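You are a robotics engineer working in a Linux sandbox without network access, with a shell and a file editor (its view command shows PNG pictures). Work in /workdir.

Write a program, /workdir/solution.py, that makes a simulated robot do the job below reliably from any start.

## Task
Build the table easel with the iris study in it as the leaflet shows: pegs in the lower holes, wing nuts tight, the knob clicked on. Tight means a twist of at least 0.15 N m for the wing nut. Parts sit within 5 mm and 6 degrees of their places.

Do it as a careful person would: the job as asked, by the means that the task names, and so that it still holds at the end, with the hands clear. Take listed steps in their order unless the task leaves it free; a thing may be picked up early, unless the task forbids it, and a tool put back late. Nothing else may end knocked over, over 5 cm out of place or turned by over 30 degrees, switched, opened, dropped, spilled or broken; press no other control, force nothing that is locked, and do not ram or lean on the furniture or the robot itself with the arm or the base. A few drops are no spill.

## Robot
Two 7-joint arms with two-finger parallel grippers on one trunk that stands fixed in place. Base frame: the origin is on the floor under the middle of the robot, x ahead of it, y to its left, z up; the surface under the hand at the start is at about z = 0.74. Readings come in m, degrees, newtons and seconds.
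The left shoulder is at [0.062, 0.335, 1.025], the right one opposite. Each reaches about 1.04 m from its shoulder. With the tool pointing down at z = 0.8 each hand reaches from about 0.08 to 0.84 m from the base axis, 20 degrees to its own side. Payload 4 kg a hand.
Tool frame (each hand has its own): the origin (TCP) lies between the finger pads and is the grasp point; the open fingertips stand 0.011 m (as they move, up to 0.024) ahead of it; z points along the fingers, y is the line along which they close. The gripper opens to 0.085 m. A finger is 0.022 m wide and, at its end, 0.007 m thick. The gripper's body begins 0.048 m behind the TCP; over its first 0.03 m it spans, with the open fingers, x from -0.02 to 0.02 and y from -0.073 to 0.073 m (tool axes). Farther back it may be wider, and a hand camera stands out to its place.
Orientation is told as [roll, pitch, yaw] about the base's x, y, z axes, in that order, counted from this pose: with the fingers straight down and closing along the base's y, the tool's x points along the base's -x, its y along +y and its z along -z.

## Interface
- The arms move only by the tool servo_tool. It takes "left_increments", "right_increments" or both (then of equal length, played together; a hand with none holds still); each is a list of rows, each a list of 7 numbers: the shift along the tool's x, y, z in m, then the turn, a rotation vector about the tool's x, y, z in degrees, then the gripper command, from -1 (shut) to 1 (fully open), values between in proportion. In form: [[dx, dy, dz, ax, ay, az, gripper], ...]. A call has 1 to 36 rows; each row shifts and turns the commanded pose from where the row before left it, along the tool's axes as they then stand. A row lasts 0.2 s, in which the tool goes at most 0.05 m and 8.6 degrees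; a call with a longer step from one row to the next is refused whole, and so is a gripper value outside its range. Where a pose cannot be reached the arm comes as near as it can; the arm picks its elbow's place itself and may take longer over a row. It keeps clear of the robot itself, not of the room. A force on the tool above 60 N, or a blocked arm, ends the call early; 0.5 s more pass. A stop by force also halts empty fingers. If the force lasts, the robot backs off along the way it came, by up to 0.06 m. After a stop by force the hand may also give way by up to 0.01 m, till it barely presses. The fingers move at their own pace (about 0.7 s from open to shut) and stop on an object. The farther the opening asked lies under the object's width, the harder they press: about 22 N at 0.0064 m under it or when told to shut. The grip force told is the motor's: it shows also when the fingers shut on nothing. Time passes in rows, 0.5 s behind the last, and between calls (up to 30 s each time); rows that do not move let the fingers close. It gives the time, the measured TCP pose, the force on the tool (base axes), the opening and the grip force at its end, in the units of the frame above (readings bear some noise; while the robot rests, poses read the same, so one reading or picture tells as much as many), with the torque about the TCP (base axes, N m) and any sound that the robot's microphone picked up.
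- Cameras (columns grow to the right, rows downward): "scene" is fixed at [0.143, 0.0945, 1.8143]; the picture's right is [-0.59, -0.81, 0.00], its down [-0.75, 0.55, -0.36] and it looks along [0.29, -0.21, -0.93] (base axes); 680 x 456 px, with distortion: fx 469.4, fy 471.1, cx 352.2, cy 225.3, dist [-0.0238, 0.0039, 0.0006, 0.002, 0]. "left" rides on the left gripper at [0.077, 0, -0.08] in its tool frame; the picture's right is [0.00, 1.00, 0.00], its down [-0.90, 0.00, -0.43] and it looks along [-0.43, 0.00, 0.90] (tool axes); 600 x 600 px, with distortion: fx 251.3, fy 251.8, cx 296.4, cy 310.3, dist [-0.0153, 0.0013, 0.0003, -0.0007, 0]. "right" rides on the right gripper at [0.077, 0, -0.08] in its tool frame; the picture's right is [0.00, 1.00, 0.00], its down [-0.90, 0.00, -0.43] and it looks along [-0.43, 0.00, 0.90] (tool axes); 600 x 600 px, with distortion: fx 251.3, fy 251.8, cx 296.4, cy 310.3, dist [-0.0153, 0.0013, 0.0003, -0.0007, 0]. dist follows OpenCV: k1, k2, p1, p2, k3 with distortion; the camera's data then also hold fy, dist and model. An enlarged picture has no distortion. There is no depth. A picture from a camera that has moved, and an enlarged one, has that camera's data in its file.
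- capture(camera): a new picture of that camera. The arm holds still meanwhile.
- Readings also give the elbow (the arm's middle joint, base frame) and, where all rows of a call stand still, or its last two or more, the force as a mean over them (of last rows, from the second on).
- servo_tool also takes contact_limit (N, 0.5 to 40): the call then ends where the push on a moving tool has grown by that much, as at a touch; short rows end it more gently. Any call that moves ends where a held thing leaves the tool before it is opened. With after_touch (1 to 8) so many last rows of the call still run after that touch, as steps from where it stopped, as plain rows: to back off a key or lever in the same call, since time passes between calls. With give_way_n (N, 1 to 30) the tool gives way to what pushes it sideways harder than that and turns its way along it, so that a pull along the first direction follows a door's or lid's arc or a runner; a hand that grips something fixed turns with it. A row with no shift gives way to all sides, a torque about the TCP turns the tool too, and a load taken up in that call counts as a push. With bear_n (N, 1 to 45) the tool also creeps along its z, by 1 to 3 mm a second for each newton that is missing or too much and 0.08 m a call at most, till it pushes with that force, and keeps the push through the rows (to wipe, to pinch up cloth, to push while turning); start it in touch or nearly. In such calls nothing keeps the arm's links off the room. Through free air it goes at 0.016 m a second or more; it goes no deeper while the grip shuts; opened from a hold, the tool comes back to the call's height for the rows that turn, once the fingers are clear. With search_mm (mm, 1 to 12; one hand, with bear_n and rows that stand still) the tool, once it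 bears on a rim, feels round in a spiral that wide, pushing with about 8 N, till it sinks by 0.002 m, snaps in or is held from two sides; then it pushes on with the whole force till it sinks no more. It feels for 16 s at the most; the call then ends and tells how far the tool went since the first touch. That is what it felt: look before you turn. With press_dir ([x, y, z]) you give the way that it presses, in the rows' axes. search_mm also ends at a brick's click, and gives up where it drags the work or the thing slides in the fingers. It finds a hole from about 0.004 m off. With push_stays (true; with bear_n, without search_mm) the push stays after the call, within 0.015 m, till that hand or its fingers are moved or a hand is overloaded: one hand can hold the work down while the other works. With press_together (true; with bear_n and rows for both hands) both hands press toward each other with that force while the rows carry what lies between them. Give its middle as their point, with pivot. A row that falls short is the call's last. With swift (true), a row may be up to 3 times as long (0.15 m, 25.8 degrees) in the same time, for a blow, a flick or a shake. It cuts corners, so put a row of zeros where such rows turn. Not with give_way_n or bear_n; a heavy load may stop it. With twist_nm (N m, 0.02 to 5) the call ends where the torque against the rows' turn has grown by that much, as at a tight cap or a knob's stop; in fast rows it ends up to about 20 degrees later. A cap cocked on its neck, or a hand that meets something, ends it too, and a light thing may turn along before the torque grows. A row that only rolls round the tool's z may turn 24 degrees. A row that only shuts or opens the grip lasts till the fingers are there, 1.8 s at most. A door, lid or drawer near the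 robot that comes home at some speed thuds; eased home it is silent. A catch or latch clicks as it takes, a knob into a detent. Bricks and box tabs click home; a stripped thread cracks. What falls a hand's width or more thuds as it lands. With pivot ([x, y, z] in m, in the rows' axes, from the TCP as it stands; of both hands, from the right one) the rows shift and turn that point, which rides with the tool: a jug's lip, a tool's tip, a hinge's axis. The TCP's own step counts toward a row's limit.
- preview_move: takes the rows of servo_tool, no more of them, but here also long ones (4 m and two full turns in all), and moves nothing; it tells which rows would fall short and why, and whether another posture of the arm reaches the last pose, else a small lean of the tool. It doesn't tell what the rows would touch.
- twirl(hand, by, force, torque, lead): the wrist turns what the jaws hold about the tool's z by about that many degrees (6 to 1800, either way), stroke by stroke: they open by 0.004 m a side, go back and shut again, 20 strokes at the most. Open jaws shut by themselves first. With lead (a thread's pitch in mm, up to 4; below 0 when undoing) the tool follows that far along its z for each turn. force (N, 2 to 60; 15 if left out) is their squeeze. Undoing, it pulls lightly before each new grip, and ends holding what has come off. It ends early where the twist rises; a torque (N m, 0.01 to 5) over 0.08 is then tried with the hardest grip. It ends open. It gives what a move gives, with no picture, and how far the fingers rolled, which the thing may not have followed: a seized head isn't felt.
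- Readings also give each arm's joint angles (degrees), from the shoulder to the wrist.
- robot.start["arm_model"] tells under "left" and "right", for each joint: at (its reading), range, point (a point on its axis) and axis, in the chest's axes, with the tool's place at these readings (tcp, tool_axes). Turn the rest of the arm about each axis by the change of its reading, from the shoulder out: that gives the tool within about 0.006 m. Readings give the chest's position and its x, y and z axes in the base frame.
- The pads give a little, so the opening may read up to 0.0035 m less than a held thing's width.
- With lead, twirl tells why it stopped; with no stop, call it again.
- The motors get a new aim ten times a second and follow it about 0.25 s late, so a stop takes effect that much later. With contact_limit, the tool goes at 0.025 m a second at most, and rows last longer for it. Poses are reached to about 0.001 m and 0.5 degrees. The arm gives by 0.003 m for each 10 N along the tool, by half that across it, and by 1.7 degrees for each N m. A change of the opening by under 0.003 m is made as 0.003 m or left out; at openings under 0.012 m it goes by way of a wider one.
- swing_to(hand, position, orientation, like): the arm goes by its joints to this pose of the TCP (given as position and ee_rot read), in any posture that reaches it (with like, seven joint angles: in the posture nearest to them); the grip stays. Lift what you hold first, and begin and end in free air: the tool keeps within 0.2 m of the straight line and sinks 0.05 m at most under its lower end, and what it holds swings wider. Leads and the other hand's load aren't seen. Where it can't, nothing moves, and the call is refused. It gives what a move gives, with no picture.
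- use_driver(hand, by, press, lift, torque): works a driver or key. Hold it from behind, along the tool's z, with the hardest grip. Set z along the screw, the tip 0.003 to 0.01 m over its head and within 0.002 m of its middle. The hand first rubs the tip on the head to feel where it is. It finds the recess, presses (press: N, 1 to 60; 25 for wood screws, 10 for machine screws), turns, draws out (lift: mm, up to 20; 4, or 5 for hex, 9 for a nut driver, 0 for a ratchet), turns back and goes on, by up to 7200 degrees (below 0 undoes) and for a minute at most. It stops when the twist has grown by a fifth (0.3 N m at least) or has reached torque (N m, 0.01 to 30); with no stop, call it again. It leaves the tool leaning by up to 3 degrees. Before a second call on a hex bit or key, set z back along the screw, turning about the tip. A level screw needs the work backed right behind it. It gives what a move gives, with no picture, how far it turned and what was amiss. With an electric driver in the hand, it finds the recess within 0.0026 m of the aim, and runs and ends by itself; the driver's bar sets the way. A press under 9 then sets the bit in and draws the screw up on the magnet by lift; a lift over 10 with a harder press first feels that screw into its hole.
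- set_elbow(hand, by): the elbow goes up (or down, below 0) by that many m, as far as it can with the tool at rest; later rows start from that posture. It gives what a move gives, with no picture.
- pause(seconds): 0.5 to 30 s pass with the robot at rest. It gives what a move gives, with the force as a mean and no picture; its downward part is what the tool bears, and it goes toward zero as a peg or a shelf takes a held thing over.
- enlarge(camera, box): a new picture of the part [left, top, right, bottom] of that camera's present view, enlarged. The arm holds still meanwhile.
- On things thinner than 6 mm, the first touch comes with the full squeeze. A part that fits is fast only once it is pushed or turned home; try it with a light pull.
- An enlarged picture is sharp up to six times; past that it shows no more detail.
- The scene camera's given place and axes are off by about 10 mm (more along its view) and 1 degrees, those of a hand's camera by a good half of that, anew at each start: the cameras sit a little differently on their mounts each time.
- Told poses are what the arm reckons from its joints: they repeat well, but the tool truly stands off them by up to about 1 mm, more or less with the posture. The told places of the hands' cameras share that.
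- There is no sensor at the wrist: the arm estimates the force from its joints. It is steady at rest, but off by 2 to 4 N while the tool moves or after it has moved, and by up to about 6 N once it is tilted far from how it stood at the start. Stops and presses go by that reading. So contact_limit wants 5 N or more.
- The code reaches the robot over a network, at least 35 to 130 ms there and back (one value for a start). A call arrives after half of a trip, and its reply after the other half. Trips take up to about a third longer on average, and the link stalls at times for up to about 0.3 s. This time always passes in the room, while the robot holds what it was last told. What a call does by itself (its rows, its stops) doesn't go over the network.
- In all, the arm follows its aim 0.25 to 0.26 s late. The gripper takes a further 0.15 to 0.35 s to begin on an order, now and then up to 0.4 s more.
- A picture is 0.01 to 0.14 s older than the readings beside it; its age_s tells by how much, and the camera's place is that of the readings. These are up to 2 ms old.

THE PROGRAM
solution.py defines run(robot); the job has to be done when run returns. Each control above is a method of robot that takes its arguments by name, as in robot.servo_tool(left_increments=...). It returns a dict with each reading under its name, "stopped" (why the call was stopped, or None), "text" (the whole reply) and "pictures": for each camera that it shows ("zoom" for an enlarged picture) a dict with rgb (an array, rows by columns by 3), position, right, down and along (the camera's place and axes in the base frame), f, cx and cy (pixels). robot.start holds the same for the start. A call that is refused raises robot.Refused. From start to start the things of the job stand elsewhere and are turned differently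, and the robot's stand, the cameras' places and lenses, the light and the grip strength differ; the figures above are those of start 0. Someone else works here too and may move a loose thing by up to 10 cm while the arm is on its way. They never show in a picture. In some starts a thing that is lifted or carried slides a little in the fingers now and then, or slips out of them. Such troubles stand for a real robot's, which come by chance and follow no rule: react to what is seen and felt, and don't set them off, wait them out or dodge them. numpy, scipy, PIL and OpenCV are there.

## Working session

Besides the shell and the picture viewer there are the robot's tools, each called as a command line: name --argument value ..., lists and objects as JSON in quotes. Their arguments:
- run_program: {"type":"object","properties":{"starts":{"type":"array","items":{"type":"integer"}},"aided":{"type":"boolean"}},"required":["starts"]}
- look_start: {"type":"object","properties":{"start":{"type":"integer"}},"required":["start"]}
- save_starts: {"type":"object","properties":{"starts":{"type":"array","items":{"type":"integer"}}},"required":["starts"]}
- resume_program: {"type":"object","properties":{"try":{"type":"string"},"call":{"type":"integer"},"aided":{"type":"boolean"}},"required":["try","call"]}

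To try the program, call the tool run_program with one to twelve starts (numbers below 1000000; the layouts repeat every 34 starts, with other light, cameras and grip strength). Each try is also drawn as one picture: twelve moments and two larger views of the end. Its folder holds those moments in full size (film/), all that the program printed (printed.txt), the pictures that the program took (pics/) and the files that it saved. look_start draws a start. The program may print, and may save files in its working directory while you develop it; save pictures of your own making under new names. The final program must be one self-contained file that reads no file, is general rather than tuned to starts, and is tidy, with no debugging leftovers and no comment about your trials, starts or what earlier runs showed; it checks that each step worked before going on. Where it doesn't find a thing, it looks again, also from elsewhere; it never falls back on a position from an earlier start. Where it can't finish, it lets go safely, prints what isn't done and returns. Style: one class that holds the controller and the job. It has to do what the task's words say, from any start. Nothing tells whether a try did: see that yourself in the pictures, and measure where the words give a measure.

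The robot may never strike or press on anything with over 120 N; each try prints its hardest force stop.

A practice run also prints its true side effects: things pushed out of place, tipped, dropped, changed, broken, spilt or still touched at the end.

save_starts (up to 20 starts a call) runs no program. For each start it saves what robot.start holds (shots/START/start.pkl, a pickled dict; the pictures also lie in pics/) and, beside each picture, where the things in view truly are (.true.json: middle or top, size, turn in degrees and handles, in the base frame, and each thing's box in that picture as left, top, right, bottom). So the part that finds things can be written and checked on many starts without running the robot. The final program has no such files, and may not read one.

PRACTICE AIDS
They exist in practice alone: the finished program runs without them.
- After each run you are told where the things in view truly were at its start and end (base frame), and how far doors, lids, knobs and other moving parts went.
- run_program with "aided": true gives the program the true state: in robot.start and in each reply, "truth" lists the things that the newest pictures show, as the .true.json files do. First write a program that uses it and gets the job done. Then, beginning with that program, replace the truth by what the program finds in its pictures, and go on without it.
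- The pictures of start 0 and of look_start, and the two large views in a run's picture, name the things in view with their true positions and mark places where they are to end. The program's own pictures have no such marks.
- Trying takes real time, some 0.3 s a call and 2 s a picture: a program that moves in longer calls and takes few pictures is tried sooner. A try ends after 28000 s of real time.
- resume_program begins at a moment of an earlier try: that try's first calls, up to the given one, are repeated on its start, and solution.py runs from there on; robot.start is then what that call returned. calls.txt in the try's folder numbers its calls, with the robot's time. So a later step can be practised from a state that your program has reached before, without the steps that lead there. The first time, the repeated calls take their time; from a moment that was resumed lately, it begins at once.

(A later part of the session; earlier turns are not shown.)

```bash
cd /workdir; cat src/q_calib.py src/r_survey.py src/t_job.py
```

```text
    def viewpoint(self, hands, point, distance, slants, fixed, drawback):
        """A hand, and a free pose and posture for it, that shows a point well from that far; None if there is none.

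        The tool has one of the slants from the vertical; drawback tells what each of its poses costs.
        """
        tools = np.array([turn('z', side) @ turn('y', slant) @ turn('z', yaw) @ frame(FINGERS_DOWN) for slant in slants
                          for side in (range(0, 360, 30) if slant else (0,)) for yaw in range(0, 360, 30)])
        best = Record(cost=np.inf)
        for hand in hands:
            tools[:, :3, 3] = point - tools[:, :3, :3] @ apply(hand.camera, distance * unit((0, -0.3, 1)))
            joints, boxes = postures(hand.arm, tools), placed(hand_boxes(WIDE_OPEN), tools)
            free = (clearance(boxes, fixed) > 0.03) & (lowest(boxes) > self.height + 0.03)
            cost = strain(hand.arm, joints) + np.abs(np.nan_to_num(joints) - self.joints(hand)).max(2) / 120
            cost += np.where(free, drawback(tools), np.inf)[:, None]
            for i, k in zip(*np.unravel_index(np.argsort(cost, None)[:150], cost.shape)):
                if cost[i, k] < best.cost and clearance(link_boxes(hand.arm, joints[i, k])[:, 1:], fixed)[0] > 0.03:
                    best = Record(cost=cost[i, k], hand=hand, pose=tools[i].copy(), joints=joints[i, k])
        return best if np.isfinite(best.cost) else None

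    def look_around(self, hands, point, distance, slants=((0, 20, 40),)):
        """Views of a point from above, one for each set of slants, each from another side."""
        views, poses = [], []
        for choice in slants:
            spot = self.viewpoint(hands, point, distance, choice, self.obstacles(), lambda tools: slant_cost(tools, poses))
            if spot is None:
                continue
            poses.append(spot.pose)
            try:
                self.bring(spot.hand, spot.pose, spot.joints)
            except Trouble as trouble:
                print(f'A look is left out: {trouble}.')
                continue
            if spot.hand.opening < 0.06:
                self.set_jaws(spot.hand, WIDE_OPEN)
            camera = spot.pose @ spot.hand.camera
            views.append(self.picture(spot.hand, apply(camera, [(-0.7, -1.0, 1), (0.7, 0.4, 1)]), 0))
        return views

    def displacement(self, view, parts):
        """How far from their places, all alike, the parts appear in a view."""
        offsets = plane_grid(np.zeros(3), 0.075, 0.0025).reshape(-1, 3)
        stuffs = {tone: foreground(view, tone, (), self.height) for tone in {part.sort.tone for part in parts}}
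        scores = -np.linalg.norm(offsets, axis=1)
        for part in parts:
            outline = outline_of(part.sort, part.pose)
            seen = apply(inverse(view.pose), outline.points + offsets[:, None, None])
            scores += np.nan_to_num(contrasts(look_up(view, stuffs[part.sort.tone], seen))) @ outline.weights
        return offsets[scores > scores.max() - 0.03 * len(parts)].mean(0)

    def calibrate(self, views, rough):
        """Fits together how the cameras sit on their mounts and where the loose parts lie.

        Tells what share of the parts' edges is found in the pictures of the camera that fits worst.
        """
        parts = [part for part in self.loose() if not part.sort.small]
        cameras = [hand for hand in (None, *self.hands) if any(view.hand is hand for view in views)]
        spreads = [s for hand in cameras for s in np.array([6, 6, 12, 10, 10, 10]) * (MM if hand else 2 * MM)]
        spreads += [s for view in views for s in ([0.0003] * 3 + [0.0006] * 3 if view.hand else [1e-6] * 6)]
        spreads += [0.02, 0.02, 0.03] + [0.003, 0.003, 0.05] * len(parts)
        middles = [self.centre(part) for part in parts]
        mounts, poses = {}, {}

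        def arrange(numbers):
            sixes, threes = np.split(numbers, [6 * (len(cameras) + len(views))])
            sixes, threes = sixes.reshape(-1, 6), threes.reshape(-1, 3)
            common = about(np.mean(middles, 0), nudge((*threes[0, :2], 0, 0, 0, threes[0, 2])))
            for part, middle, (x, y, yaw) in zip(parts, middles, threes[1:]):
                poses[id(part)] = common @ about(middle, nudge((x, y, 0, 0, 0, yaw))) @ part.pose
            for hand, six in zip(cameras, sixes):
                mounts[id(hand)] = (hand.mount if hand else self.scene_mount) @ nudge(six)
            eyes = [view.told @ nudge(six) @ mounts[id(view.hand)] for view, six in zip(views, sixes[len(cameras):])]
            return [(part, views[i], eyes[i], part.sort.form, poses[id(part)]) for i, part in pairs]

        def others(part, _):
            return [(each.sort.form.solids, poses[id(each)], -0.0004) for each in parts
                    if each is not part and np.linalg.norm(each.pose[:3, 3] - part.pose[:3, 3]) < 0.25]

        pairs = [(i, part) for i, view in enumerate(views) for part in parts
                 if len(edge_samples(view, part.sort.form, part.pose).uv) > 12]
        pairs = [pair for pair in pairs if not rough or sum(i == pair[0] for i, _ in pairs) > 1]
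        start = np.zeros(len(spreads))
        for i, view in enumerate(views if rough else (), len(cameras)):
            start[6 * i:6 * i + 3] = -self.displacement(view, parts) @ view.told[:3, :3]
        result = fit(arrange, spreads, [10, 8, 6, 4, 3, 2][0 if rough else 3:], others, start)
        arrange(result.numbers)
        for part in parts:
            part.pose = poses[id(part)]
        for hand in filter(None, cameras):
            hand.mount = mounts[id(hand)]
        self.scene_mount = mounts.get(id(None), self.scene_mount)
        for view in views:
            view.pose, view.maps = view.told @ mounts[id(view.hand)], {}
        counts, shares = np.transpose(result.support)
        owners = [np.array([views[i].hand is hand for i, _ in pairs]) for hand in cameras]
        return min(counts[own] @ shares[own] / max(counts[own].sum(), 1) for own in owners)

    # ------------------------------------------------------------ surveying the room

    def resting_place(self, hand):
        """A pose and posture beside the trunk in which the arm hides little of the table from the scene camera."""
        side, choices = np.sign(hand.arm.shoulder[1]), []
        watched = apply(inverse(self.scene.pose), plane_grid(self.middle, 0.45, 0.03))
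        for angle in (15, 40, 65, 90):
            place = hand.arm.shoulder + apply(turn('z', side * angle), (0.33, 0, 0.09))
            poses = np.array([pose_from_reading(place, (0, 0, side * (angle + yaw))) for yaw in (-30, 10, 50, 90)])
            joints = postures(hand.arm, poses)
            cost = strain(hand.arm, joints) + np.abs(np.nan_to_num(joints) - self.joints(hand)).max(2) / 300
            for i, k in zip(*np.unravel_index(np.argsort(cost, None)[:4], cost.shape)):
                if np.isfinite(cost[i, k]):
                    mask = silhouette(self.scene, as_blockers(self.arm_boxes(hand, joints[i, k]), 0.0))
                    hides = np.nanmean(look_up(self.scene, mask, watched))
                    choices.append(Record(pose=poses[i], joints=joints[i, k],
                                          cost=cost[i, k] + 12 * hides + abs(angle - 30) / 150))
        return min(choices, key=lambda choice: choice.cost)

    def park(self, hand):
        if apart(self.tool(hand), hand.rest.pose)[0] > 0.02:
            self.travel(hand, hand.rest.pose, hand.rest.joints)

    def bring(self, hand, pose, joints):
        """Takes a hand to a pose over the table, with the other one out of the way."""
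        self.park(self.other(hand))
        self.travel(hand, pose, joints)

    def read_room(self, view):
        """Finds the table's edges and the leaflet in a view; tells whether they showed well."""
        corner, lengths = table_corner(view, self.middle, np.arange(-60, 91))
        spots = plane_grid(self.middle, 0.7, 0.01).reshape(-1, 3)
        local = apply(inverse(corner), spots)
        yaws = heading(corner[:3, 0]) - 90 + np.arange(-36, 37, 2.0)
        paper = tone_map(view, 'paper')
        board, score = best_places(view, (paper - np.nanpercentile(paper, 30)) / 0.25, board_outline(),
                                   spots[(local[:, 0] > 0.25) & (local[:, 1] < -0.1)], yaws, 1)[0]
        depth = apply(inverse(corner), board[:3, 3])[0] + 0.19
        self.table = Record(pose=corner, depth=depth)
        self.fixtures['leaflet'] = np.concatenate([placed(block(440, (-8, 30), (-10, 310))[None], board @ BOARD_LEAN)[0],
                                                   placed(block(440, (60, 260), (0, 100))[None], board)[0]])
        self.fixtures['wall'] = placed(block((0, 500), 3000, (-700, 1500))[None], corner @ shift(depth))[0]
        return min(lengths[0] / 0.25, lengths[1] / 0.1, score / 0.5) > 0.88 ** (self.spent[0] - 1)

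    def stuff(self, view, tone, without=None):
        """The map of a view that shows where there is such stuff, with the things that are known blanked out."""
        if tone not in view.maps:
            view.maps[tone] = foreground(view, tone, as_blockers(self.fixtures['leaflet'], -0.005), self.height)
        covered = silhouette(view, as_blockers(self.fixtures.get('rack', ()), -0.002))
        for part in self.parts:
            if part is not without and part.pose is not None:
                if view.maps.get(id(part), [None])[0] is not part.pose:
                    view.maps[id(part)] = part.pose, silhouette(view, [(part.sort.form.solids, part.pose, -0.001)])
                covered |= view.maps[id(part)][1]
        return np.where(covered, np.nan, view.maps[tone])

    def cues(self, view, sort, pose, without=None):
        """What a part in this pose can be told by in a view: each is a map of the view and the probes to try on it."""
        cues = [(self.stuff(view, sort.tone, without), outline_of(sort, pose))]
        return cues + [(violet(view), blossom_outline(pose))] if sort is KINDS['study'] else cues

    def guesses(self, view, name, any_way):
        """Yields the poses in which the outline of a kind of part shows on the table in a view."""
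        sort, points = KINDS[name], plane_grid(self.middle, 0.75, 0.003)
        for rest in sort.rests if any_way else sort.rests[:1]:
            rest = moved(rest, RACK_FLOOR * UP) if name == 'study' and rest[2, 2] > 0.9 else rest
            for pattern, (stuff, outline) in enumerate(self.cues(view, sort, rest)):
                tops = apply(inverse(view.pose), points + outline.points[:, :2, 2].max() * UP)
                spots = points[ndimage.binary_dilation(look_up(view, stuff, tops) > 0.4, iterations=4)]
                spots = spots[self.within(spots) > 0]
                pace = np.clip(np.degrees(0.007 / np.ptp(outline.points[..., :2], axis=(0, 1)).max()), 2, 15)
                yaws = np.arange(0, 360 if sort.small or pattern else 180, pace)
                for place, score in best_places(view, stuff, outline, spots, yaws, 6) if len(spots) else ():
                    if score > 0.35:
                        yield place @ rest
                        yield flipped(sort, place @ rest)

    def rated(self, name, pose, views, sag=0.0, without=None):
        """A part fitted to the views from this pose on, with a mark up to 1 for how well it shows in the best two."""
        sort = KINDS[name]
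        guess = Record(name=name, sort=sort, pose=pose)
        spread = (3, 3, sag, 0, 0, min(0.4 / np.ptp(sort.form.bounds, axis=1).max(), 12))
        rolls = bool(name == 'nut' and abs(pose[2, 2]) < 0.2)
        groups = [([guess], shift(*self.centre(guess)), spread)] + [([guess], pose, (0, 0, 0, 0, 0, 15))] * rolls
        result = self.adjust(views, groups, 0.005, without=without)
        guess.pose, marks = result.poses[id(guess)], []
        for view, (count, share) in zip(views, result.support):
            cues = [stands_out(view, *cue) for cue in self.cues(view, sort, guess.pose, without)]
            contrast, sight = max(cues, key=np.prod)
            if count > 8 and sight > 0.45:
                marks.append(0.6 * share + 0.4 * contrast - 0.3 * max(0.8 - sight, 0))
        guess.mark, guess.sighted = float(np.mean(sorted(marks)[-2:] or [0])), bool(marks)
        guess.share, guess.score = result.share, result.score
        guess.pose = unrolled(guess.pose, pose) if rolls else guess.pose
        sight = self.centre(guess) - views[0].pose[:3, 3]
        guess.pose = moved(guess.pose, sight * (pose[2, 3] - guess.pose[2, 3]) / sight[2])
        return guess

    def likeliest(self, part, views, sag=0.0):
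        """Of the ways in which a part may lie within its outline, the one that the views bear out best."""
        first = self.rated(part.name, part.pose, views, sag, part)
        for offset in np.array([(1, 0, 0), (0, 1, 0), (-1, 0, 0), (0, -1, 0)]) * 0.004 if first.share < 0.8 else ():
            other = self.rated(part.name, moved(part.pose, offset), views, sag, part)
            first = other if other.score > first.score + 2 + 0.1 * abs(first.score) else first
        guesses = [first] + [self.rated(part.name, pose, views, sag, part) for pose in lookalikes(part.sort, first.pose)[1:]]
        for guess in guesses:
            if part.name == 'study':
                guess.score = 10 * sum(painted(view, guess.pose) for view in views)
            elif part.name == 'upright':
                guess.score += 20 * sum(bored(view, guess.pose) for view in views)
            elif guess.pose[2, :3] @ part.sort.rests[0][2, :3] < -0.9:
                guess.score -= 0.2 * abs(guess.score)
            guess.expected = guess is first
        return max(guesses, key=lambda guess: guess.score + guess.expected * (3 + 0.1 * abs(guess.score)))

    def detect(self, view, views, least, any_way=False, sag=0.0):
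        """Looks in a view for the parts that are missing, the large ones first, and takes those that the views bear out."""
        for small in (False, True):
            names = {part.name for part in self.missing() if part.sort.small == small}
            found = [self.rated(name, pose, [view], sag) for name in sorted(names) for pose in self.guesses(view, name, any_way)]
            found = [self.rated(guess.name, guess.pose, views, sag) for guess in found if guess.mark > least - 0.12]
            for guess, (name, place) in itertools.product(found, self.mirages):
                guess.mark -= 0.1 * (guess.name == name and np.linalg.norm(self.centre(guess) - place) < 0.008)
            for guess in sorted(found, key=lambda guess: -guess.mark):
                part = next((part for part in self.missing() if part.name == guess.name), None)
                hull = placed(guess.sort.form.hull, guess.pose)
                met = [each for each in self.parts
                       if each.pose is not None and clearance(hull, hull_at(each.sort, each.pose))[0] < -0.003]
                if (part and guess.mark > least and clearance(hull, self.fixtures['leaflet'])[0] > -0.003
                        and all(any_way and each.sort.small > small and self.number(each) >= self.done for each in met)):
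                    for each in met:
                        self.lose(each)
                    part.pose, part.last = guess.pose, None
                    part.pose = self.likeliest(part, views, sag).pose
                    if part.name == 'study' and part.pose[2, 2] > 0.9:
                        self.fixtures['rack'] = placed(RACK[None], part.pose)[0]

    def find_room(self):
        """Looks till the table's edges and the leaflet show well, and returns the view that shows them."""
        for hand in (None, None, *self.hands):
            spot = hand and self.viewpoint([hand], self.middle, 0.5, (20, 40), self.obstacles(), slant_cost)
            if spot:
                self.bring(hand, spot.pose, spot.joints)
            view = self.picture(hand)
            if self.read_room(view):
                return view
        raise Trouble('the table and the leaflet cannot be made out')

    def sight_in(self, overview, tiles, views):
        """Finds the parts and how the cameras sit on their mounts, each from the other, till the views agree."""
        for view in views:
            if sum(not part.sort.small for part in self.loose()) < 4:
                self.detect(view, [view], 0.7, sag=8)
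        for _ in range(3):
            if sum(not part.sort.small for part in self.loose()) < 3:
                break
            self.calibrate(views + tiles, True)
            for part in self.loose():
                self.lose(part)
            self.fixtures.pop('rack', None)
            overview.pose = overview.told @ (overview.hand.mount if overview.hand else self.scene_mount)
            self.read_room(overview)
            for least, view in itertools.product((0.75, 0.65), tiles + views):
                self.detect(view, views + tiles, least)
            if self.calibrate(views + tiles, False) > 0.82 * 0.97 ** (self.spent[0] - 1):
                return
        self.scene_mount = np.eye(4)
        for hand in self.hands:
            hand.mount = np.eye(4)
        for part in self.loose():
            self.lose(part)
        raise Trouble('the views of the parts do not agree')

    def survey(self):
        """Finds the table, the leaflet and the parts, and how the cameras sit on their mounts."""
        self.fixtures['unseen'] = placed(block((250, 1500), 3000, (0, 940))[None], np.eye(4))[0]
        for hand in self.hands:
            hand.rest = self.resting_place(hand)
        for hand in self.hands:
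            self.park(hand)
        overview = self.find_room()
        self.fixtures['unseen'] = placed(block((250, 1500), 3000, (0, 880))[None], np.eye(4))[0]
        tiles = [self.picture(None, apply(self.table.pose @ shift(0.22, y), corners(block(480, 420, (0, 50)))))
                 for y in (-0.17, -0.42, -0.67)]
        views = []
        for hand in self.hands:
            out = (self.middle - hand.arm.shoulder) * (1, 1, 0)
            point = self.middle - unit(out) * max(np.linalg.norm(out) - 0.58, 0)
            views += self.look_around([hand], point, 0.33, ((0, 20), (0, 20), (40,)))
        self.sight_in(overview, tiles, views)
        self.search()
        del self.fixtures['unseen']

    def outlooks(self, near):
        """Yields views from one place after another, first of the table round a point and then of all the rest."""
        for hand in self.hands:
            if apart(self.tool(hand), hand.rest.pose)[0] > 0.02:
                yield self.picture(hand)
        for hand in self.hands:
            self.park(hand)
        yield self.picture(None, near + corners(block(400, 400, (0, 50))))
        yield from self.look_around(self.hands, near, 0.3, ((0, 20), (20, 40)))
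        points = apply(self.table.pose, [(x, y, 0) for x in (0.12, 0.36) for y in np.arange(-0.12, -1.0, -0.22)])
        points = sorted(points, key=lambda point: np.linalg.norm(point - near))
        for hand in self.hands:
            self.park(hand)
        for point in points:
            yield self.picture(None, point + corners(block(340, 340, (0, 50))))
        for point in points:
            yield from self.look_around(self.hands, point, 0.3)

    def search(self):
        """Looks for the missing parts, in whatever way they may lie."""
        near = next((part.last for part in self.missing() if part.last is not None), self.middle)
        views = []
        for view in self.outlooks(np.array([*near[:2], self.height])) if self.missing() else ():
            views = [view, *views[:3]]
            self.detect(view, views, 0.72 if len(views) < 4 else 0.66, any_way=True)
            if not self.missing():
                break
        for part in self.missing():
            part.last, self.mirages = None, []
        self.ghosts = []

    def verify(self, view, parts, least):
        """Makes sure that a view shows the loose parts that it should, and measures those seen from close by."""
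        for part in parts:
            guess = self.rated(part.name, part.pose, [view], without=part)
            if guess.sighted and guess.mark < least:
                self.lose(part)
            elif view.hand and (guess.mark > 0.65 or not guess.sighted and guess.share > 0.7):
                part.pose = guess.pose
        gone = next((part for part in parts if part.pose is None), None)
        if gone:
            raise Trouble(f'the {gone.name} is not where it was')

    def look_over(self, hand, part):
        """Measures a lying part and its neighbours from close by; tells whether it lies the way it was thought to."""
        view = self.picture(hand, apply(part.pose, corners(part.sort.form.bounds + (-0.025, 0.025))))
        near = [each for each in self.loose() if each is not part and each.name != 'study'
                and clearance(hull_at(each.sort, each.pose)[None], hull_at(part.sort, part.pose))[0] < 0.04]
        guess = self.likeliest(part, [view])
        if (guess.mark if guess.sighted else guess.share) < 0.5:
            self.disbelieve(part)
            raise Trouble(f'the {part.name} is not where it was')
        part.pose = guess.pose
        self.verify(view, near, 0.35)
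        return guess.expected

    def glance(self):
        """Makes sure with the scene camera that nobody has moved a loose part."""
        parts = self.loose()
        points = np.concatenate([apply(part.pose, corners(part.sort.form.bounds)) for part in parts])
        self.verify(self.picture(None, points), parts, 0.3)

    # ------------------------------------------------------------ the job

    def advance(self):
        """Does the next thing that brings the easel on."""
        part = next((part for part in self.built()[::-1] if not part.fast), None)
        if part:
            self.unsure = part
            {'nut': self.tighten, 'knob': self.click_on, 'peg': self.push_home}[part.name](part)
            self.unsure = None
            return
        name = LEAFLET[self.done].name
        if any(part.last is not None for part in self.missing()) or all(part.name != name for part in self.loose()):
            self.search()
        if all(part.name != name for part in self.loose()):
            self.spent[self.done] += PATIENCE // 4
            self.unsure = self.done and next(part for part in self.missing() if part.name == name)
            for part in self.loose():
                self.lose(part)
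            raise Trouble(f'the {name} is not to be found')
        if self.site is None:
            self.choose_site()
            return
        move = self.plan()
        if move.tool is None:
            self.shove(move)
            return
        (self.hand_over if move.giving else self.pick)(move)
        if move.step and self.done:
            self.clicked, self.unsure = False, move.part
            self.seat(move)
            self.unsure = None
        else:
            self.lay(move.hand, move.goal, move.tool, move.place, move.lean)
            if move.step:
                self.enter(move.part)
                self.site = move.part.pose
        move.part.shunned = []

    def back_off(self):
        """Draws the hands out of where they are, and lays what they hold back where it came from."""
        for hand in sorted(self.hands, key=lambda hand: hand.load is not None):
            way, hand.escape = hand.escape, []
            if way and hand.load is None and self.reading(hand, 'gripper_force') > 1:
                self.set_jaws(hand, self.reading(hand, 'opening') + FINGER_ROOM)
            if not all(self.push(hand, pose) < 0.012 for pose in way) and hand.load is not None:
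                part = hand.load
                self.let_go(hand, -LIFT * hand.aim[:3, 2])
                self.lose(part)
            if hand.load is not None:
                self.lay(hand, hand.origin.pose, hand.origin.grasp, hand.origin.joints)

    def set_down(self, hand):
        """Lowers what a hand still holds till it touches, and lets go of it there."""
        if hand.load is not None:
            self.push(hand, moved(hand.aim, (self.height - hand.aim[2, 3]) * UP))
            self.let_go(hand, LIFT * UP)

    def relocate(self, views):
        """Finds the easel in the views, wherever near its site it has been shoved; tells how well it shows."""
        spots = plane_grid(self.site[:3, 3], 0.12, 0.003).reshape(-1, 3)
        yaws, starts = heading(self.site[:3, 0]) + np.arange(-36, 37, 1.5), []
        for view, (part, step) in itertools.product(views, zip(self.built()[:3], LEAFLET)):
            stuff = foreground(view, part.sort.tone, (), self.height)
            places = best_places(view, stuff, outline_of(part.sort, step.seat), spots, yaws, 2)
            starts += [inverse(self.site) @ place for place, _ in places]
        self.level()
        return self.refit(views, self.built(), self.site, (4, 4, 1, 0, 0, 3), starts, 0.006).share

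    def review(self):
        """Looks at the easel from two sides, to tell whether its last part has left it or the next has fallen in."""
        height = max(self.centre(part)[2] for part in self.built())
        views = self.look_around(self.hands, np.array([*self.site[:2, 3], (height + self.height) / 2]), 0.3, [(20, 40)] * 2)
        last, doubted, self.unsure = self.built()[-1], self.unsure, None
        for peg in self.parts[PEGS] if self.done > RAIL else ():
            peg.fast = False
        if not views:
            return
        checked = last.fast and (last is doubted or not last.sort.small and self.number(doubted) >= self.done)
        if self.relocate(views) < 0.5 and self.done == 1:
            self.strike_off(last)
            self.site = None
        elif self.done > 1 and checked and not self.is_seated(views):
            self.strike_off(last)
        elif self.done < len(LEAFLET) and doubted.pose is None and doubted.name == LEAFLET[self.done].name:
            step, nut = LEAFLET[self.done], doubted.name == 'nut'
            doubted.pose = self.target(step) @ step.seat
            starts = [turn('z', angle) for angle in range(15, 180, 15) if nut]
            result = self.refit(views, [doubted], doubted.pose, PLAY[step.name], starts, 0.003)
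            if result.count > 20 and result.share > (0.3 if nut and doubted.last is None else 0.65):
                doubted.last = None
                self.enter(doubted)
            else:
                doubted.pose = None

    def is_finished(self):
        return self.done == len(LEAFLET) and all(part.fast for part in self.parts)

    def build(self):
        """Builds the easel; after a trouble it backs off, looks again and goes on, as long as its patience lasts."""
        tasks = [self.survey]
        while (tasks or not self.is_finished()) and max(self.spent) < PATIENCE:
            task = tasks.pop(0) if tasks else self.advance
            self.spent[self.done] += 1
            try:
                task()
            except Exception as trouble:
                print(f'With {self.done} parts in place: {trouble}.')
                tasks = [self.back_off] + [self.survey] * ('unseen' in self.fixtures) + [self.review] * bool(self.unsure)

    def finish(self):
        """Lets go of everything, clears the hands away and tells what is not done."""
        for hand, task in itertools.product(self.hands, (lambda _: self.back_off(), self.set_down, self.park)):
            try:
                task(hand)
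            except Exception as trouble:
                print(f'While clearing away: {trouble}.')
        undone = [part.name for number, part in enumerate(self.parts) if number >= self.done or not part.fast]
        print('Not done: ' + ', '.join(undone) + '.' if undone else 'The easel is built.')


def run(robot):
    builder = EaselBuilder(robot)
    builder.build()
    builder.finish()
```

```bash
cd /workdir; cat src/n_move.py; sed -n 1,230p src/o_plan.py
```

```text
    # ------------------------------------------------------------ moving the arms

    def call(self, control, **arguments):
        try:
            reply = getattr(self.robot, control)(**arguments)
        except self.robot.Refused as refusal:
            raise Trouble(f'{control} was refused: {refusal}')
        if 'left_position' in reply:
            self.reply = reply
        self.clicked |= bool(re.search('heard:.*(snap|click)', reply['text']))
        return reply

    def reading(self, hand, name):
        return np.array(self.reply[f'{hand.name}_{name}'], float)

    def tool(self, hand):
        return pose_from_reading(self.reading(hand, 'position'), self.reading(hand, 'ee_rot'))

    def joints(self, hand):
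        return self.reading(hand, 'joint angles')

    def other(self, hand):
        return self.hands[hand is self.hands[0]]

    def follow(self, hand, poses, **options):
        """Leads the tool through the poses, a row for each; tells why it stopped early, if it did."""
        rows, way = [], [hand.aim]
        for pose in poses:
            for station in straight(way[-1], pose, 0.049, 8.5):
                change = inverse(way[-1]) @ station
                step, spin = change[:3, 3].round(4), np.degrees(rotation_vector(change[:3, :3])).round(2)
                rows.append([*step.tolist(), *spin.tolist(), 2 * hand.opening / WIDE_OPEN - 1])
                way.append(way[-1] @ nudge([*step, *np.radians(spin)]))
        stopped = None
        for first in range(0, len(rows), 36):
            reply = self.call('servo_tool', **{f'{hand.name}_increments': rows[first:first + 36]}, **options)
            stopped = reply['stopped']
            if not stopped and 'out of reach' in reply['text'] and apart(self.tool(hand), way[first:first + 37][-1])[0] > 0.01:
                stopped = OUT_OF_REACH
            if stopped:
                break
        tool, hand.aim = self.tool(hand), way[-1]
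        if stopped:
            fine = [between(a, b, share) for a, b in zip(way, way[1:]) for share in np.linspace(0, 1, 21)]
            hand.aim = min(fine, key=lambda pose: np.abs(pose - tool).sum())
        distance, angle = apart(hand.aim, tool)
        length = sum(np.linalg.norm(row[:3]) + np.linalg.norm(row[3:6]) * MM for row in rows)
        hand.doubt += 0.01 + (length / 0.15) ** 2 + bool(stopped)
        if (distance > 0.003 or angle > 2) and np.linalg.norm(self.reading(hand, 'force')) < 5:
            hand.aim, hand.doubt = tool, 1.0
        elif not options and not stopped and length > 0.0025 and distance < 0.003:
            hand.doubt /= 1 + hand.doubt
            hand.aim = between(hand.aim, tool, hand.doubt)
        self.feel_load(hand)
        return stopped

    def feel_load(self, hand):
        """Makes sure that the fingers still hold what they took."""
        part, opening = hand.load, self.reading(hand, 'opening')
        if part is None:
            return
        part.pose = self.tool(hand) @ hand.hold
        if opening < hand.width - 0.004:
            if opening > 0.001:
                opening = self.call('pause', seconds=1.0)[f'{hand.name}_opening']
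            if opening > 0.001:
                hand.width = float(opening)
                raise Trouble(f'the {part.name} has tipped in the fingers')
            hand.load = None
            self.lose(part)
            raise Trouble(f'the {part.name} slipped out of the fingers')

    def go(self, hand, pose, pace=0.04, **options):
        return self.follow(hand, straight(hand.aim, pose, pace), **options)

    def push(self, hand, pose):
        """Moves gently toward a pose till something is firmly in the way; tells how far short the tool stays."""
        left = np.inf
        for _ in range(5):
            stopped = self.go(hand, pose, 0.005, contact_limit=TOUCH)
            before, left = left, apart(self.tool(hand), pose)[0]
            if not stopped or left < 0.0025 or before - left < 0.001:
                break
        return left

    def twist(self, hand, rows, **options):
        """Rolls the tool about its z and works the jaws; each row is an angle and an opening. Tells how far it got."""
        increments = [[0, 0, 0, 0, 0, float(angle), 2 * opening / WIDE_OPEN - 1] for angle, opening in rows]
        stopped = self.call('servo_tool', **{f'{hand.name}_increments': increments}, **options)['stopped']
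        angle = sum(angle for angle, _ in rows)
        if stopped:
            angle = (heading((inverse(hand.aim) @ self.tool(hand))[:3, 0]) + 90) % 360 - 90
        hand.aim, hand.opening = self.tool(hand) if stopped else hand.aim @ turn('z', angle), rows[-1][1]
        return angle, stopped

    def set_jaws(self, hand, opening):
        hand.opening = float(np.clip(opening, 0, WIDE_OPEN))
        self.follow(hand, [hand.aim])

    def swing(self, hand, pose, joints, splits=3):
        """Goes by the joints; a way that bows far from the straight line, or is refused, is split in halves."""
        start = self.joints(hand)
        way = forward(hand.arm, np.linspace(start, joints, 13))[0][:, :3, 3]
        line = np.linspace(way[0], way[-1], 40)
        bow = np.linalg.norm(way[:, None] - line, axis=2).min(1).max()
        reply = None
        if not splits or bow < 0.1 and way[:, 2].min() > line[:, 2].min() - 0.03:
            try:
                reply = self.call('swing_to', hand=hand.name, position=pose[:3, 3].tolist(), orientation=angles_of(pose),
                                  like=joints.tolist())
            except Trouble:
                if splits < 2:
                    raise
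        if reply is None:
            middle = (start + joints) / 2
            self.swing(hand, forward(hand.arm, middle)[0], middle, splits - 1)
            self.swing(hand, pose, joints, splits - 1)
            return
        hand.aim, hand.doubt = self.tool(hand), 3.0
        self.feel_load(hand)
        if reply['stopped']:
            raise Trouble(f"the {hand.name} arm was stopped: {reply['stopped']}")

    def arm_boxes(self, hand, joints=None):
        joints = self.joints(hand) if joints is None else joints
        return np.concatenate([placed(hand_boxes(hand.opening), forward(hand.arm, joints)[0])[0],
                               link_boxes(hand.arm, joints)[0]])

    def is_free(self, hand, stations, fixed, room=0.02):
        """Whether the arm and its load keep clear on the way from posture to posture."""
        path = np.concatenate([np.linspace(a, b, 2 * len(by_joints(hand.arm, a, b)) + 1)
                               for a, b in zip(stations, stations[1:])])
        tools = forward(hand.arm, path)[0]
        links = link_boxes(hand.arm, path)
        movers = placed(hand_boxes(hand.opening if hand.load is None else hand.width), tools)
        gap = clearance(links[:, 1:], fixed, 0.03)
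        if hand.load is not None:
            load = placed(hand.load.sort.form.hull, tools @ hand.hold)
            gap = np.minimum(gap, [clearance(a[None], b, 0.03)[0] for a, b in zip(load, links)])
            movers = np.concatenate([movers, load], 1)
        gap = np.min([gap, clearance(movers, fixed, 0.03), lowest(movers) - self.height], 0)
        gone = np.cumsum(np.append(0, np.abs(np.diff(movers[:, :, 3], axis=0)).max((1, 2))))
        ends = np.minimum(gap[[0, -1]], room / 2) - 0.002
        needed = np.minimum(room, np.minimum(ends[0] + 4 * room * gone, ends[1] + 4 * room * (gone[-1] - gone)))
        return bool((gap >= needed).all())

    def raised(self, hand, joints, by):
        """A posture near this one with the tool higher, and drawn in where the arm is too short."""
        start = forward(hand.arm, joints)[0]
        end = moved(start, by * UP)
        wrist = end[:3, 3] - end[:3, 2] * hand.arm.lengths[2] - hand.arm.shoulder
        spare = np.sqrt(max(0.71 ** 2 - wrist[2] ** 2, 0)) - np.hypot(*wrist[:2])
        path = track(hand.arm, joints, straight(start, moved(end, min(spare, 0) * unit(wrist * (1, 1, 0)))))
        return joints if path is None else path[-1]

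    def detours(self, hand, start, end):
        """Postures to go by, the shortest ways first."""
        yield []
        rises = (0, 0.06, 0.13, 0.21, 0.3)
        before, after = ([self.raised(hand, joints, by) if by else joints for by in rises] for joints in (start, end))
        for i, k in sorted(itertools.product(range(5), repeat=2), key=sum)[1:]:
            yield [before[i]] * (i > 0) + [after[k]] * (k > 0)
        for _ in range(120):
            a, b = before[self.random.integers(5)], after[self.random.integers(5)]
            middle = a + (b - a) * self.random.uniform(0, 1, 7) + self.random.normal(0, 20, 7)
            middle[1] -= self.random.uniform(0, 25)
            yield [a, np.clip(middle, hand.arm.range[:, 0] + 12, hand.arm.range[:, 1] - 12), b]

    def travel(self, hand, pose, joints):
        """Takes the tool through free air to a pose, in about this posture; where the arm strays, plans anew from there."""
        fixed = np.concatenate([self.obstacles(hand.load), self.arm_boxes(self.other(hand))])
        for attempt in range(4):
            start = self.joints(hand)
            ways = (vias for room in (0.02, 0.008) for vias in self.detours(hand, start, joints)
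                    if self.is_free(hand, [start, *vias, joints], fixed, room))
            vias = next(ways, None)
            if vias is None:
                break
            queue, now = [], start
            for number, (a, b) in enumerate(zip([start, *vias], [*vias, joints])):
                tools = list(forward(hand.arm, by_joints(hand.arm, a, b))[0])
                tools[-1] = pose if number == len(vias) else tools[-1]
                path = None if attempt else track(hand.arm, now, tools)
                if path is not None and np.abs(path[-1] - b).max() < 35 and path[:, 5].min() * path[:, 5].max() > 0:
                    queue, now = queue + tools + tools[-1:], path[-1]
                    continue
                if not self.run_through(hand, queue, OUT_OF_REACH) or not self.is_free(hand, [self.joints(hand), b], fixed, 0.008):
                    queue = []
                    break
                self.swing(hand, tools[-1], b)
                queue, now = [], self.joints(hand)
            self.run_through(hand, queue, OUT_OF_REACH)
            distance, angle = apart(self.tool(hand), pose)
            if distance < 0.005 and angle < 3 and (attempt > 1 or np.abs(self.joints(hand) - joints).max() < 50):
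                return
        raise Trouble(f'the {hand.name} arm finds no free way')

    def run_through(self, hand, poses, excuse=None):
        """Leads the tool through the poses; any stop but the one excused is a trouble. Tells whether it got through."""
        stopped = self.follow(hand, poses) if poses else None
        if stopped and stopped != excuse:
            raise Trouble(f'the {hand.name} arm was stopped: {stopped}')
        return not stopped

    # ------------------------------------------------------------ choosing grasps

    def obstacles(self, without=None):
        parts = [hull_at(part.sort, part.pose) for part in self.parts if part is not without and part.pose is not None]
        return np.concatenate([*self.fixtures.values(), *self.ghosts, *parts])

    def standing(self, number):
        """The obstacles that cannot be cleared away when the step of this number is due."""
        boxes = [*self.fixtures.values()] + [hull_at(KINDS[step.name], self.site @ step.seat) for step in LEAFLET[:number]]
        study = self.parts[STUDY]
        return np.concatenate(boxes + ([hull_at(study.sort, study.pose)] if number < STUDY and study.pose is not None else []))

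    def options(self, hand, sort, poses, index, fixed, leads=()):
        """Which of the grasps the hand can have on a part at the pose beside each, and at what cost.

        Without leads, the part goes straight up from the table and so does the empty hand. With them,
        it passes these offsets, and the empty hand may also draw back along the fingers.
        """
        grasps, arm = grasps_of(sort), hand.arm
        tools = poses @ grasps.tool[index]
        on_table, leads = not len(leads), np.array(leads if len(leads) else [LIFT * UP])
        wrists = tools[:, :3, 3] - tools[:, :3, 2] * arm.lengths[2] - arm.shoulder
        far = np.maximum(np.linalg.norm(wrists, axis=1), np.linalg.norm(wrists + leads[-1], axis=1))
        which = np.nonzero((tools[:, 2, 2] < 0.3) & (far < 0.729))[0]
        boxes = placed(grasps.boxes[index[which]], tools[which])
        fine = (lowest(boxes[:, :4]) > self.height + FLOOR_ROOM) & (lowest(boxes[:, 4:]) > self.height + 0.004)
        which, boxes = which[fine], boxes[fine]

        def gaps(boxes, offsets, against, far):
            moving = boxes.copy()
            moving[:, :, 3] += np.reshape(offsets, (-1, 1, 3))
            return clearance(moving, against, far)

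        gap = np.full((len(which), 2), np.inf)
        corners_of_way = np.vstack([np.zeros(3), leads])
        for a, b in zip(corners_of_way, leads):
            for offset in np.linspace(a, b, int(np.linalg.norm(b - a) / 0.022) + 2):
                fingers, body = gaps(boxes[:, :4], offset, fixed, 0.006), gaps(boxes[:, 4:], offset, fixed, 0.01)
                gap = np.minimum(gap, np.column_stack([fingers, body]))
                fine = gap.min(1) > 0.0008
                which, boxes, gap = which[fine], boxes[fine], gap[fine]
        own = placed(grasps.boxes[index[which]], grasps.tool[index[which]])
        exits = np.full((len(which), 3), np.nan)
        for way in ([UP * np.ones((len(which), 1))] if on_table else [UP * np.ones((len(which), 1)), -tools[which, :3, 2]]):
            free = np.ones(len(which), bool)
            for length in np.array([0.2, 0.5, 1.0]) * LIFT:
                in_part = np.einsum('nji,nj->ni', poses[which, :3, :3], way * length)
                needed = 0.006 if length == LIFT else -0.0003
                free &= gaps(own, in_part, placed(sort.form.body, np.eye(4))[0], 0.007) > needed
                if not on_table:
                    free &= gaps(boxes, way * length, fixed, 0.002) > 0.0008
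            exits[free] = way[free] * LIFT
        fine = np.isfinite(exits[:, 0])
        which, gap, exits = which[fine], gap[fine], exits[fine]
        joints = postures(arm, tools[which])
        cost, ends = strain(arm, joints), []
        for offset in [leads[-1]] + [exits] * (not on_table):
            there = tools[which]
            there[:, :3, 3] += offset
            ends.append(postures(arm, there))
            cost = np.where(np.abs(ends[-1] - joints).max(2) < 70, np.maximum(cost, strain(arm, ends[-1])), np.inf)
        best = np.argsort(cost, 1)[:, :8]
        cost = np.take_along_axis(cost, best, 1)
        cost += ((1 - gap / (0.006, 0.01)) ** 2 @ (1.5, 3) + 0.5 * (1 + tools[which, 2, 2]))[:, None]
        fine = np.isfinite(cost[:, 0])
        return Record(hand=hand, which=which[fine], index=index[which][fine], pose=poses[which][fine], exit=exits[fine],
                      cost=cost[fine], joints=np.take_along_axis(ends[0], best[..., None], 1)[fine])

    def all_options(self, hand, sort, poses, index, fixed, leads=()):
        """The options for each of the grasps at each of the poses."""
        poses = np.reshape(poses, (-1, 4, 4))
        return self.options(hand, sort, np.repeat(poses, len(index), 0), np.tile(index, len(poses)), fixed, leads)

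    def picks(self, part, fixed):
        """For each hand, the options for taking a part from where it lies; those like a grasp that failed cost more."""
        grasps = grasps_of(part.sort)
        found = [self.all_options(hand, part.sort, part.pose, np.arange(len(grasps.cost)), fixed) for hand in self.hands]
        for picks, (hand, tool) in itertools.product(found, part.shunned):
            unlike = (grasps.tool[picks.index] - tool)[:, :3] / (0.5, 0.5, 0.5, 0.025)
            picks.cost += (3 if hand is picks.hand else 1) * np.exp(-(unlike ** 2).sum((1, 2)))[:, None]
        return found

    def cheapest(self, part, picks, places, fixed, extra=None):
        """The best move that takes a part by one of the picks and sets it down by one of the places."""
        hand, grasps = picks.hand, grasps_of(part.sort)
        row = np.full(len(grasps.cost), -1)
        row[picks.index] = np.arange(len(picks.index))
        k = np.nonzero(row[places.index] >= 0)[0]
        base = grasps.cost[places.index[k]] + (0 if extra is None else extra[k])
        order = np.argsort(base + places.cost[k, 0] + picks.cost[row[places.index[k]], 0])[:400]
        k, base = k[order], base[order]
        i = row[places.index[k]]
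        a, b = np.nan_to_num(picks.joints[i][:, :, None]), np.nan_to_num(places.joints[k][:, None])
        cost = base[:, None, None] + picks.cost[i][:, :, None] + places.cost[k][:, None]
        cost = cost + np.abs(a - b).max(3) / 150 + 2 * (a[..., 5] * b[..., 5] < 0)
        cost += np.abs(a - self.joints(hand)).max(3) / 400
        for flat in np.argsort(cost, None)[:60]:
            n, p, q = np.unravel_index(flat, cost.shape)
            links = link_boxes(hand.arm, [a[n, p, 0], b[n, 0, q]])[:, 1:]
            if np.isfinite(cost[n, p, q]) and clearance(links, fixed).min() > 0.03 and lowest(links).min() > self.height + 0.03:
                grasp = picks.index[i[n]]
                return Record(part=part, hand=hand, tool=grasps.tool[grasp], width=grasps.width[grasp], pick=a[n, p, 0],
                              place=b[n, 0, q], goal=places.pose[k[n]], exit=places.exit[k[n]], cost=cost[n, p, q],
                              step=None, lean=np.eye(4), giving=None)
        return None

    @staticmethod
    def varied(sort, index, costs, *rests, count=24):
        """Some of the cheapest grasps, all unlike, that suit the part lying in each of these ways."""
        grasps = grasps_of(sort)
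        index = index[np.argsort(grasps.cost[index] + costs)]
        for rest in rests:
            tools = rest @ grasps.tool[index]
            index = index[(lowest(placed(grasps.boxes[index], tools)) > FLOOR_ROOM) & (tools[:, 2, 2] < -0.1)]
        keys = np.round(np.hstack([grasps.tool[index, :3, 2] * 9, grasps.tool[index, :3, 1] * 9,
                                   grasps.tool[index, :3, 3] / 0.05]))
        return index[np.sort(np.unique(keys, axis=0, return_index=True)[1])][:count]

    def seatings(self, hand, step, fixed, index=None):
        """The options for setting a step's part in its seat in the easel."""
        sort, grasps = KINDS[step.name], grasps_of(KINDS[step.name])
        index = np.arange(len(grasps.cost)) if index is None else index
        index = index[grasps.cost[index] < WEAK]
        if step.name == 'nut':
            index = index[grasps.width[index] < 0.02]
        if step.name == 'knob':
            index = index[grasps.tool[index, 2, 2] < -0.85][:400]
        for point in step.sights:
            tools = grasps.tool[index]
            seen = apply(inverse(CAMERA), np.einsum('nji,nj->ni', tools[:, :3, :3], point - tools[:, :3, 3]))
            beside = np.linalg.norm((tools @ CAMERA)[:, :2, 3], axis=1) > 0.045
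            index = index[(seen[:, 1] < 0.58 * seen[:, 2]) & (seen[:, 1] > -seen[:, 2]) & beside]
        turns = np.array([turn('z', a) for a in range(0, 360, 15)]) if step.name == 'nut' else sort.alike
        return self.all_options(hand, sort, self.site @ step.seat @ turns, index, fixed, step.leads @ self.site[:3, :3].T)

    def spots(self, part, rest, fixed):
        """For one free spot on the table after another, the poses that the part may be laid in there."""
        xy = np.stack(np.meshgrid(np.arange(0.24, 0.9, 0.02), np.arange(-0.6, 0.5, 0.02)), -1).reshape(-1, 2)
        points = np.column_stack([xy, np.full(len(xy), self.height + 0.004)])
        fixed = np.concatenate([fixed, self.reserved] + [each.room for each in self.loose() if each is not part])
        dots = placed(np.zeros((1, 3, 2)), np.array([shift(*p) for p in points]))
        room = np.minimum(clearance(dots, fixed, 0.07), self.within(points) - 0.03)
        cost = np.linalg.norm(xy - HANDY, axis=1) / 0.1 - room / 0.025 + np.where(room > 0.025, 0, np.inf)
        while np.isfinite(cost.min()):
            spot = xy[cost.argmin()]
            cost[np.linalg.norm(xy - spot, axis=1) < 0.03] = np.inf
            poses = np.array([shift(*spot, self.height) @ turn('z', yaw) @ rest for yaw in range(0, 360, 20)])
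            gap = clearance(placed(part.sort.form.hull, poses), fixed, 0.03)
            edge = np.array([self.within(apply(pose, corners(part.sort.form.bounds))).min() for pose in poses])
            fine = (gap > 0.016) & (edge > 0.015)
            if fine.any():
                yield poses[fine], (0.03 - gap[fine]) / 0.02

    def within(self, points):
        """How far points lie inside the table's edges."""
        local = apply(inverse(self.table.pose), points)
        return np.min([local[..., 0], self.table.depth - local[..., 0], -local[..., 1]], 0)

    def direct_move(self, part, step, picks, fixed):
        """The best move that takes a part straight to its seat."""
        moves = [self.cheapest(part, pick, self.seatings(pick.hand, step, fixed, pick.index), fixed) for pick in picks]
        move = min(filter(None, moves), key=lambda move: move.cost, default=None)
        if move:
            move.step, move.turn = step, rigid(inverse(self.site @ step.seat) @ move.goal)
        return move

    def next_move(self, part, step):
        """The move that seats a part or, if there is no good one, lays it down so that there will be one."""
        fixed = self.obstacles(part)
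        picks = self.picks(part, fixed)
        direct = self.direct_move(part, step, picks, fixed)
        if step.name == 'study' or direct and direct.cost < 6 + 3 * part.layings:
            return direct
        staged = self.staging(part, step, picks, fixed, fixed)
        if not staged and not part.sort.small and part.pose[2, :3] @ part.sort.rests[0][2, :3] < 0.9:
            staged = first_of(self.passing(part, step, pick, fixed) for pick in picks if len(pick.index))
        return direct if direct and (not staged or staged.cost + 1 > direct.cost) else staged

    def clearing(self, part):
        """The move that lays a part aside for later."""
        fixed, number = self.obstacles(part), self.last_use(part)
        later = np.concatenate([fixed, self.standing(number)])
        return None if number == STUDY else self.staging(part, LEAFLET[number], self.picks(part, fixed), fixed, later)

    @staticmethod
    def last_use(part):
        return max(number for number, step in enumerate(LEAFLET) if step.name == part.name)

    def staging(self, part, step, picks, fixed, later):
        """The best move to a spot on the table from which the part gets on to its seat, among the later obstacles."""
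        sort, grasps = part.sort, grasps_of(part.sort)
        every = np.arange(len(grasps.cost))
        seatings = [self.seatings(hand, step, later, every) for hand in self.hands]
        layings = sorted(sort.layings, key=lambda laying: -round(3 * laying[0][2, :3] @ step.seat[2, :3]))
        for rank, (rest, lean) in enumerate(layings):
            firsts = [(pick, self.varied(sort, pick.index, pick.cost[:, 0], rest @ lean)) for pick in picks]
            seconds = []
            for seating in seatings:
                costs = np.full(len(every), np.inf)
                np.minimum.at(costs, seating.index, grasps.cost[seating.index] + seating.cost[:, 0])
                seconds.append((seating.hand, self.varied(sort, seating.index, seating.cost[:, 0], rest), costs))
            if rank and not any(len(index) for _, index, _ in seconds):
                index = np.unique(np.concatenate([self.varied(sort, every, 0, rest, goal @ tilt)
                                                  for goal, tilt in layings if goal is layings[0][0]]))
                seconds = [(hand, index, grasps.cost + 3) for hand in self.hands]
            firsts, seconds = ([entry for entry in entries if len(entry[1])] for entries in (firsts, seconds))
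            best, found = None, 0
            for poses, crowding in itertools.islice(self.spots(part, rest, later), 30) if firsts and seconds else ():
                then = np.full(len(poses), np.inf)
                for hand, index, costs in seconds:
                    again = self.all_options(hand, sort, poses, index, later)
                    np.minimum.at(then, again.which // len(index), costs[again.index] + again.cost[:, 0])
                fine = np.isfinite(then)
                for pick, index in firsts if fine.any() else ():
                    places = self.all_options(pick.hand, sort, poses[fine] @ lean, index, fixed)
                    move = self.cheapest(part, pick, places, fixed, (then + crowding)[fine][places.which // len(index)])
                    if move:
                        found += 1
                        best = move if best is None or move.cost < best.cost else best
                if best and best.cost < 4 + 0.5 * found:
                    break
            if best:
                best.lean = lean
                return best
        return None

    def meeting(self, part, hands, grasps, fixed):
        """The part's pose in the air at which both hands can have their grasps on it, their postures and the cost."""
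        poses = np.tile(np.eye(4), (800, 1, 1))
```

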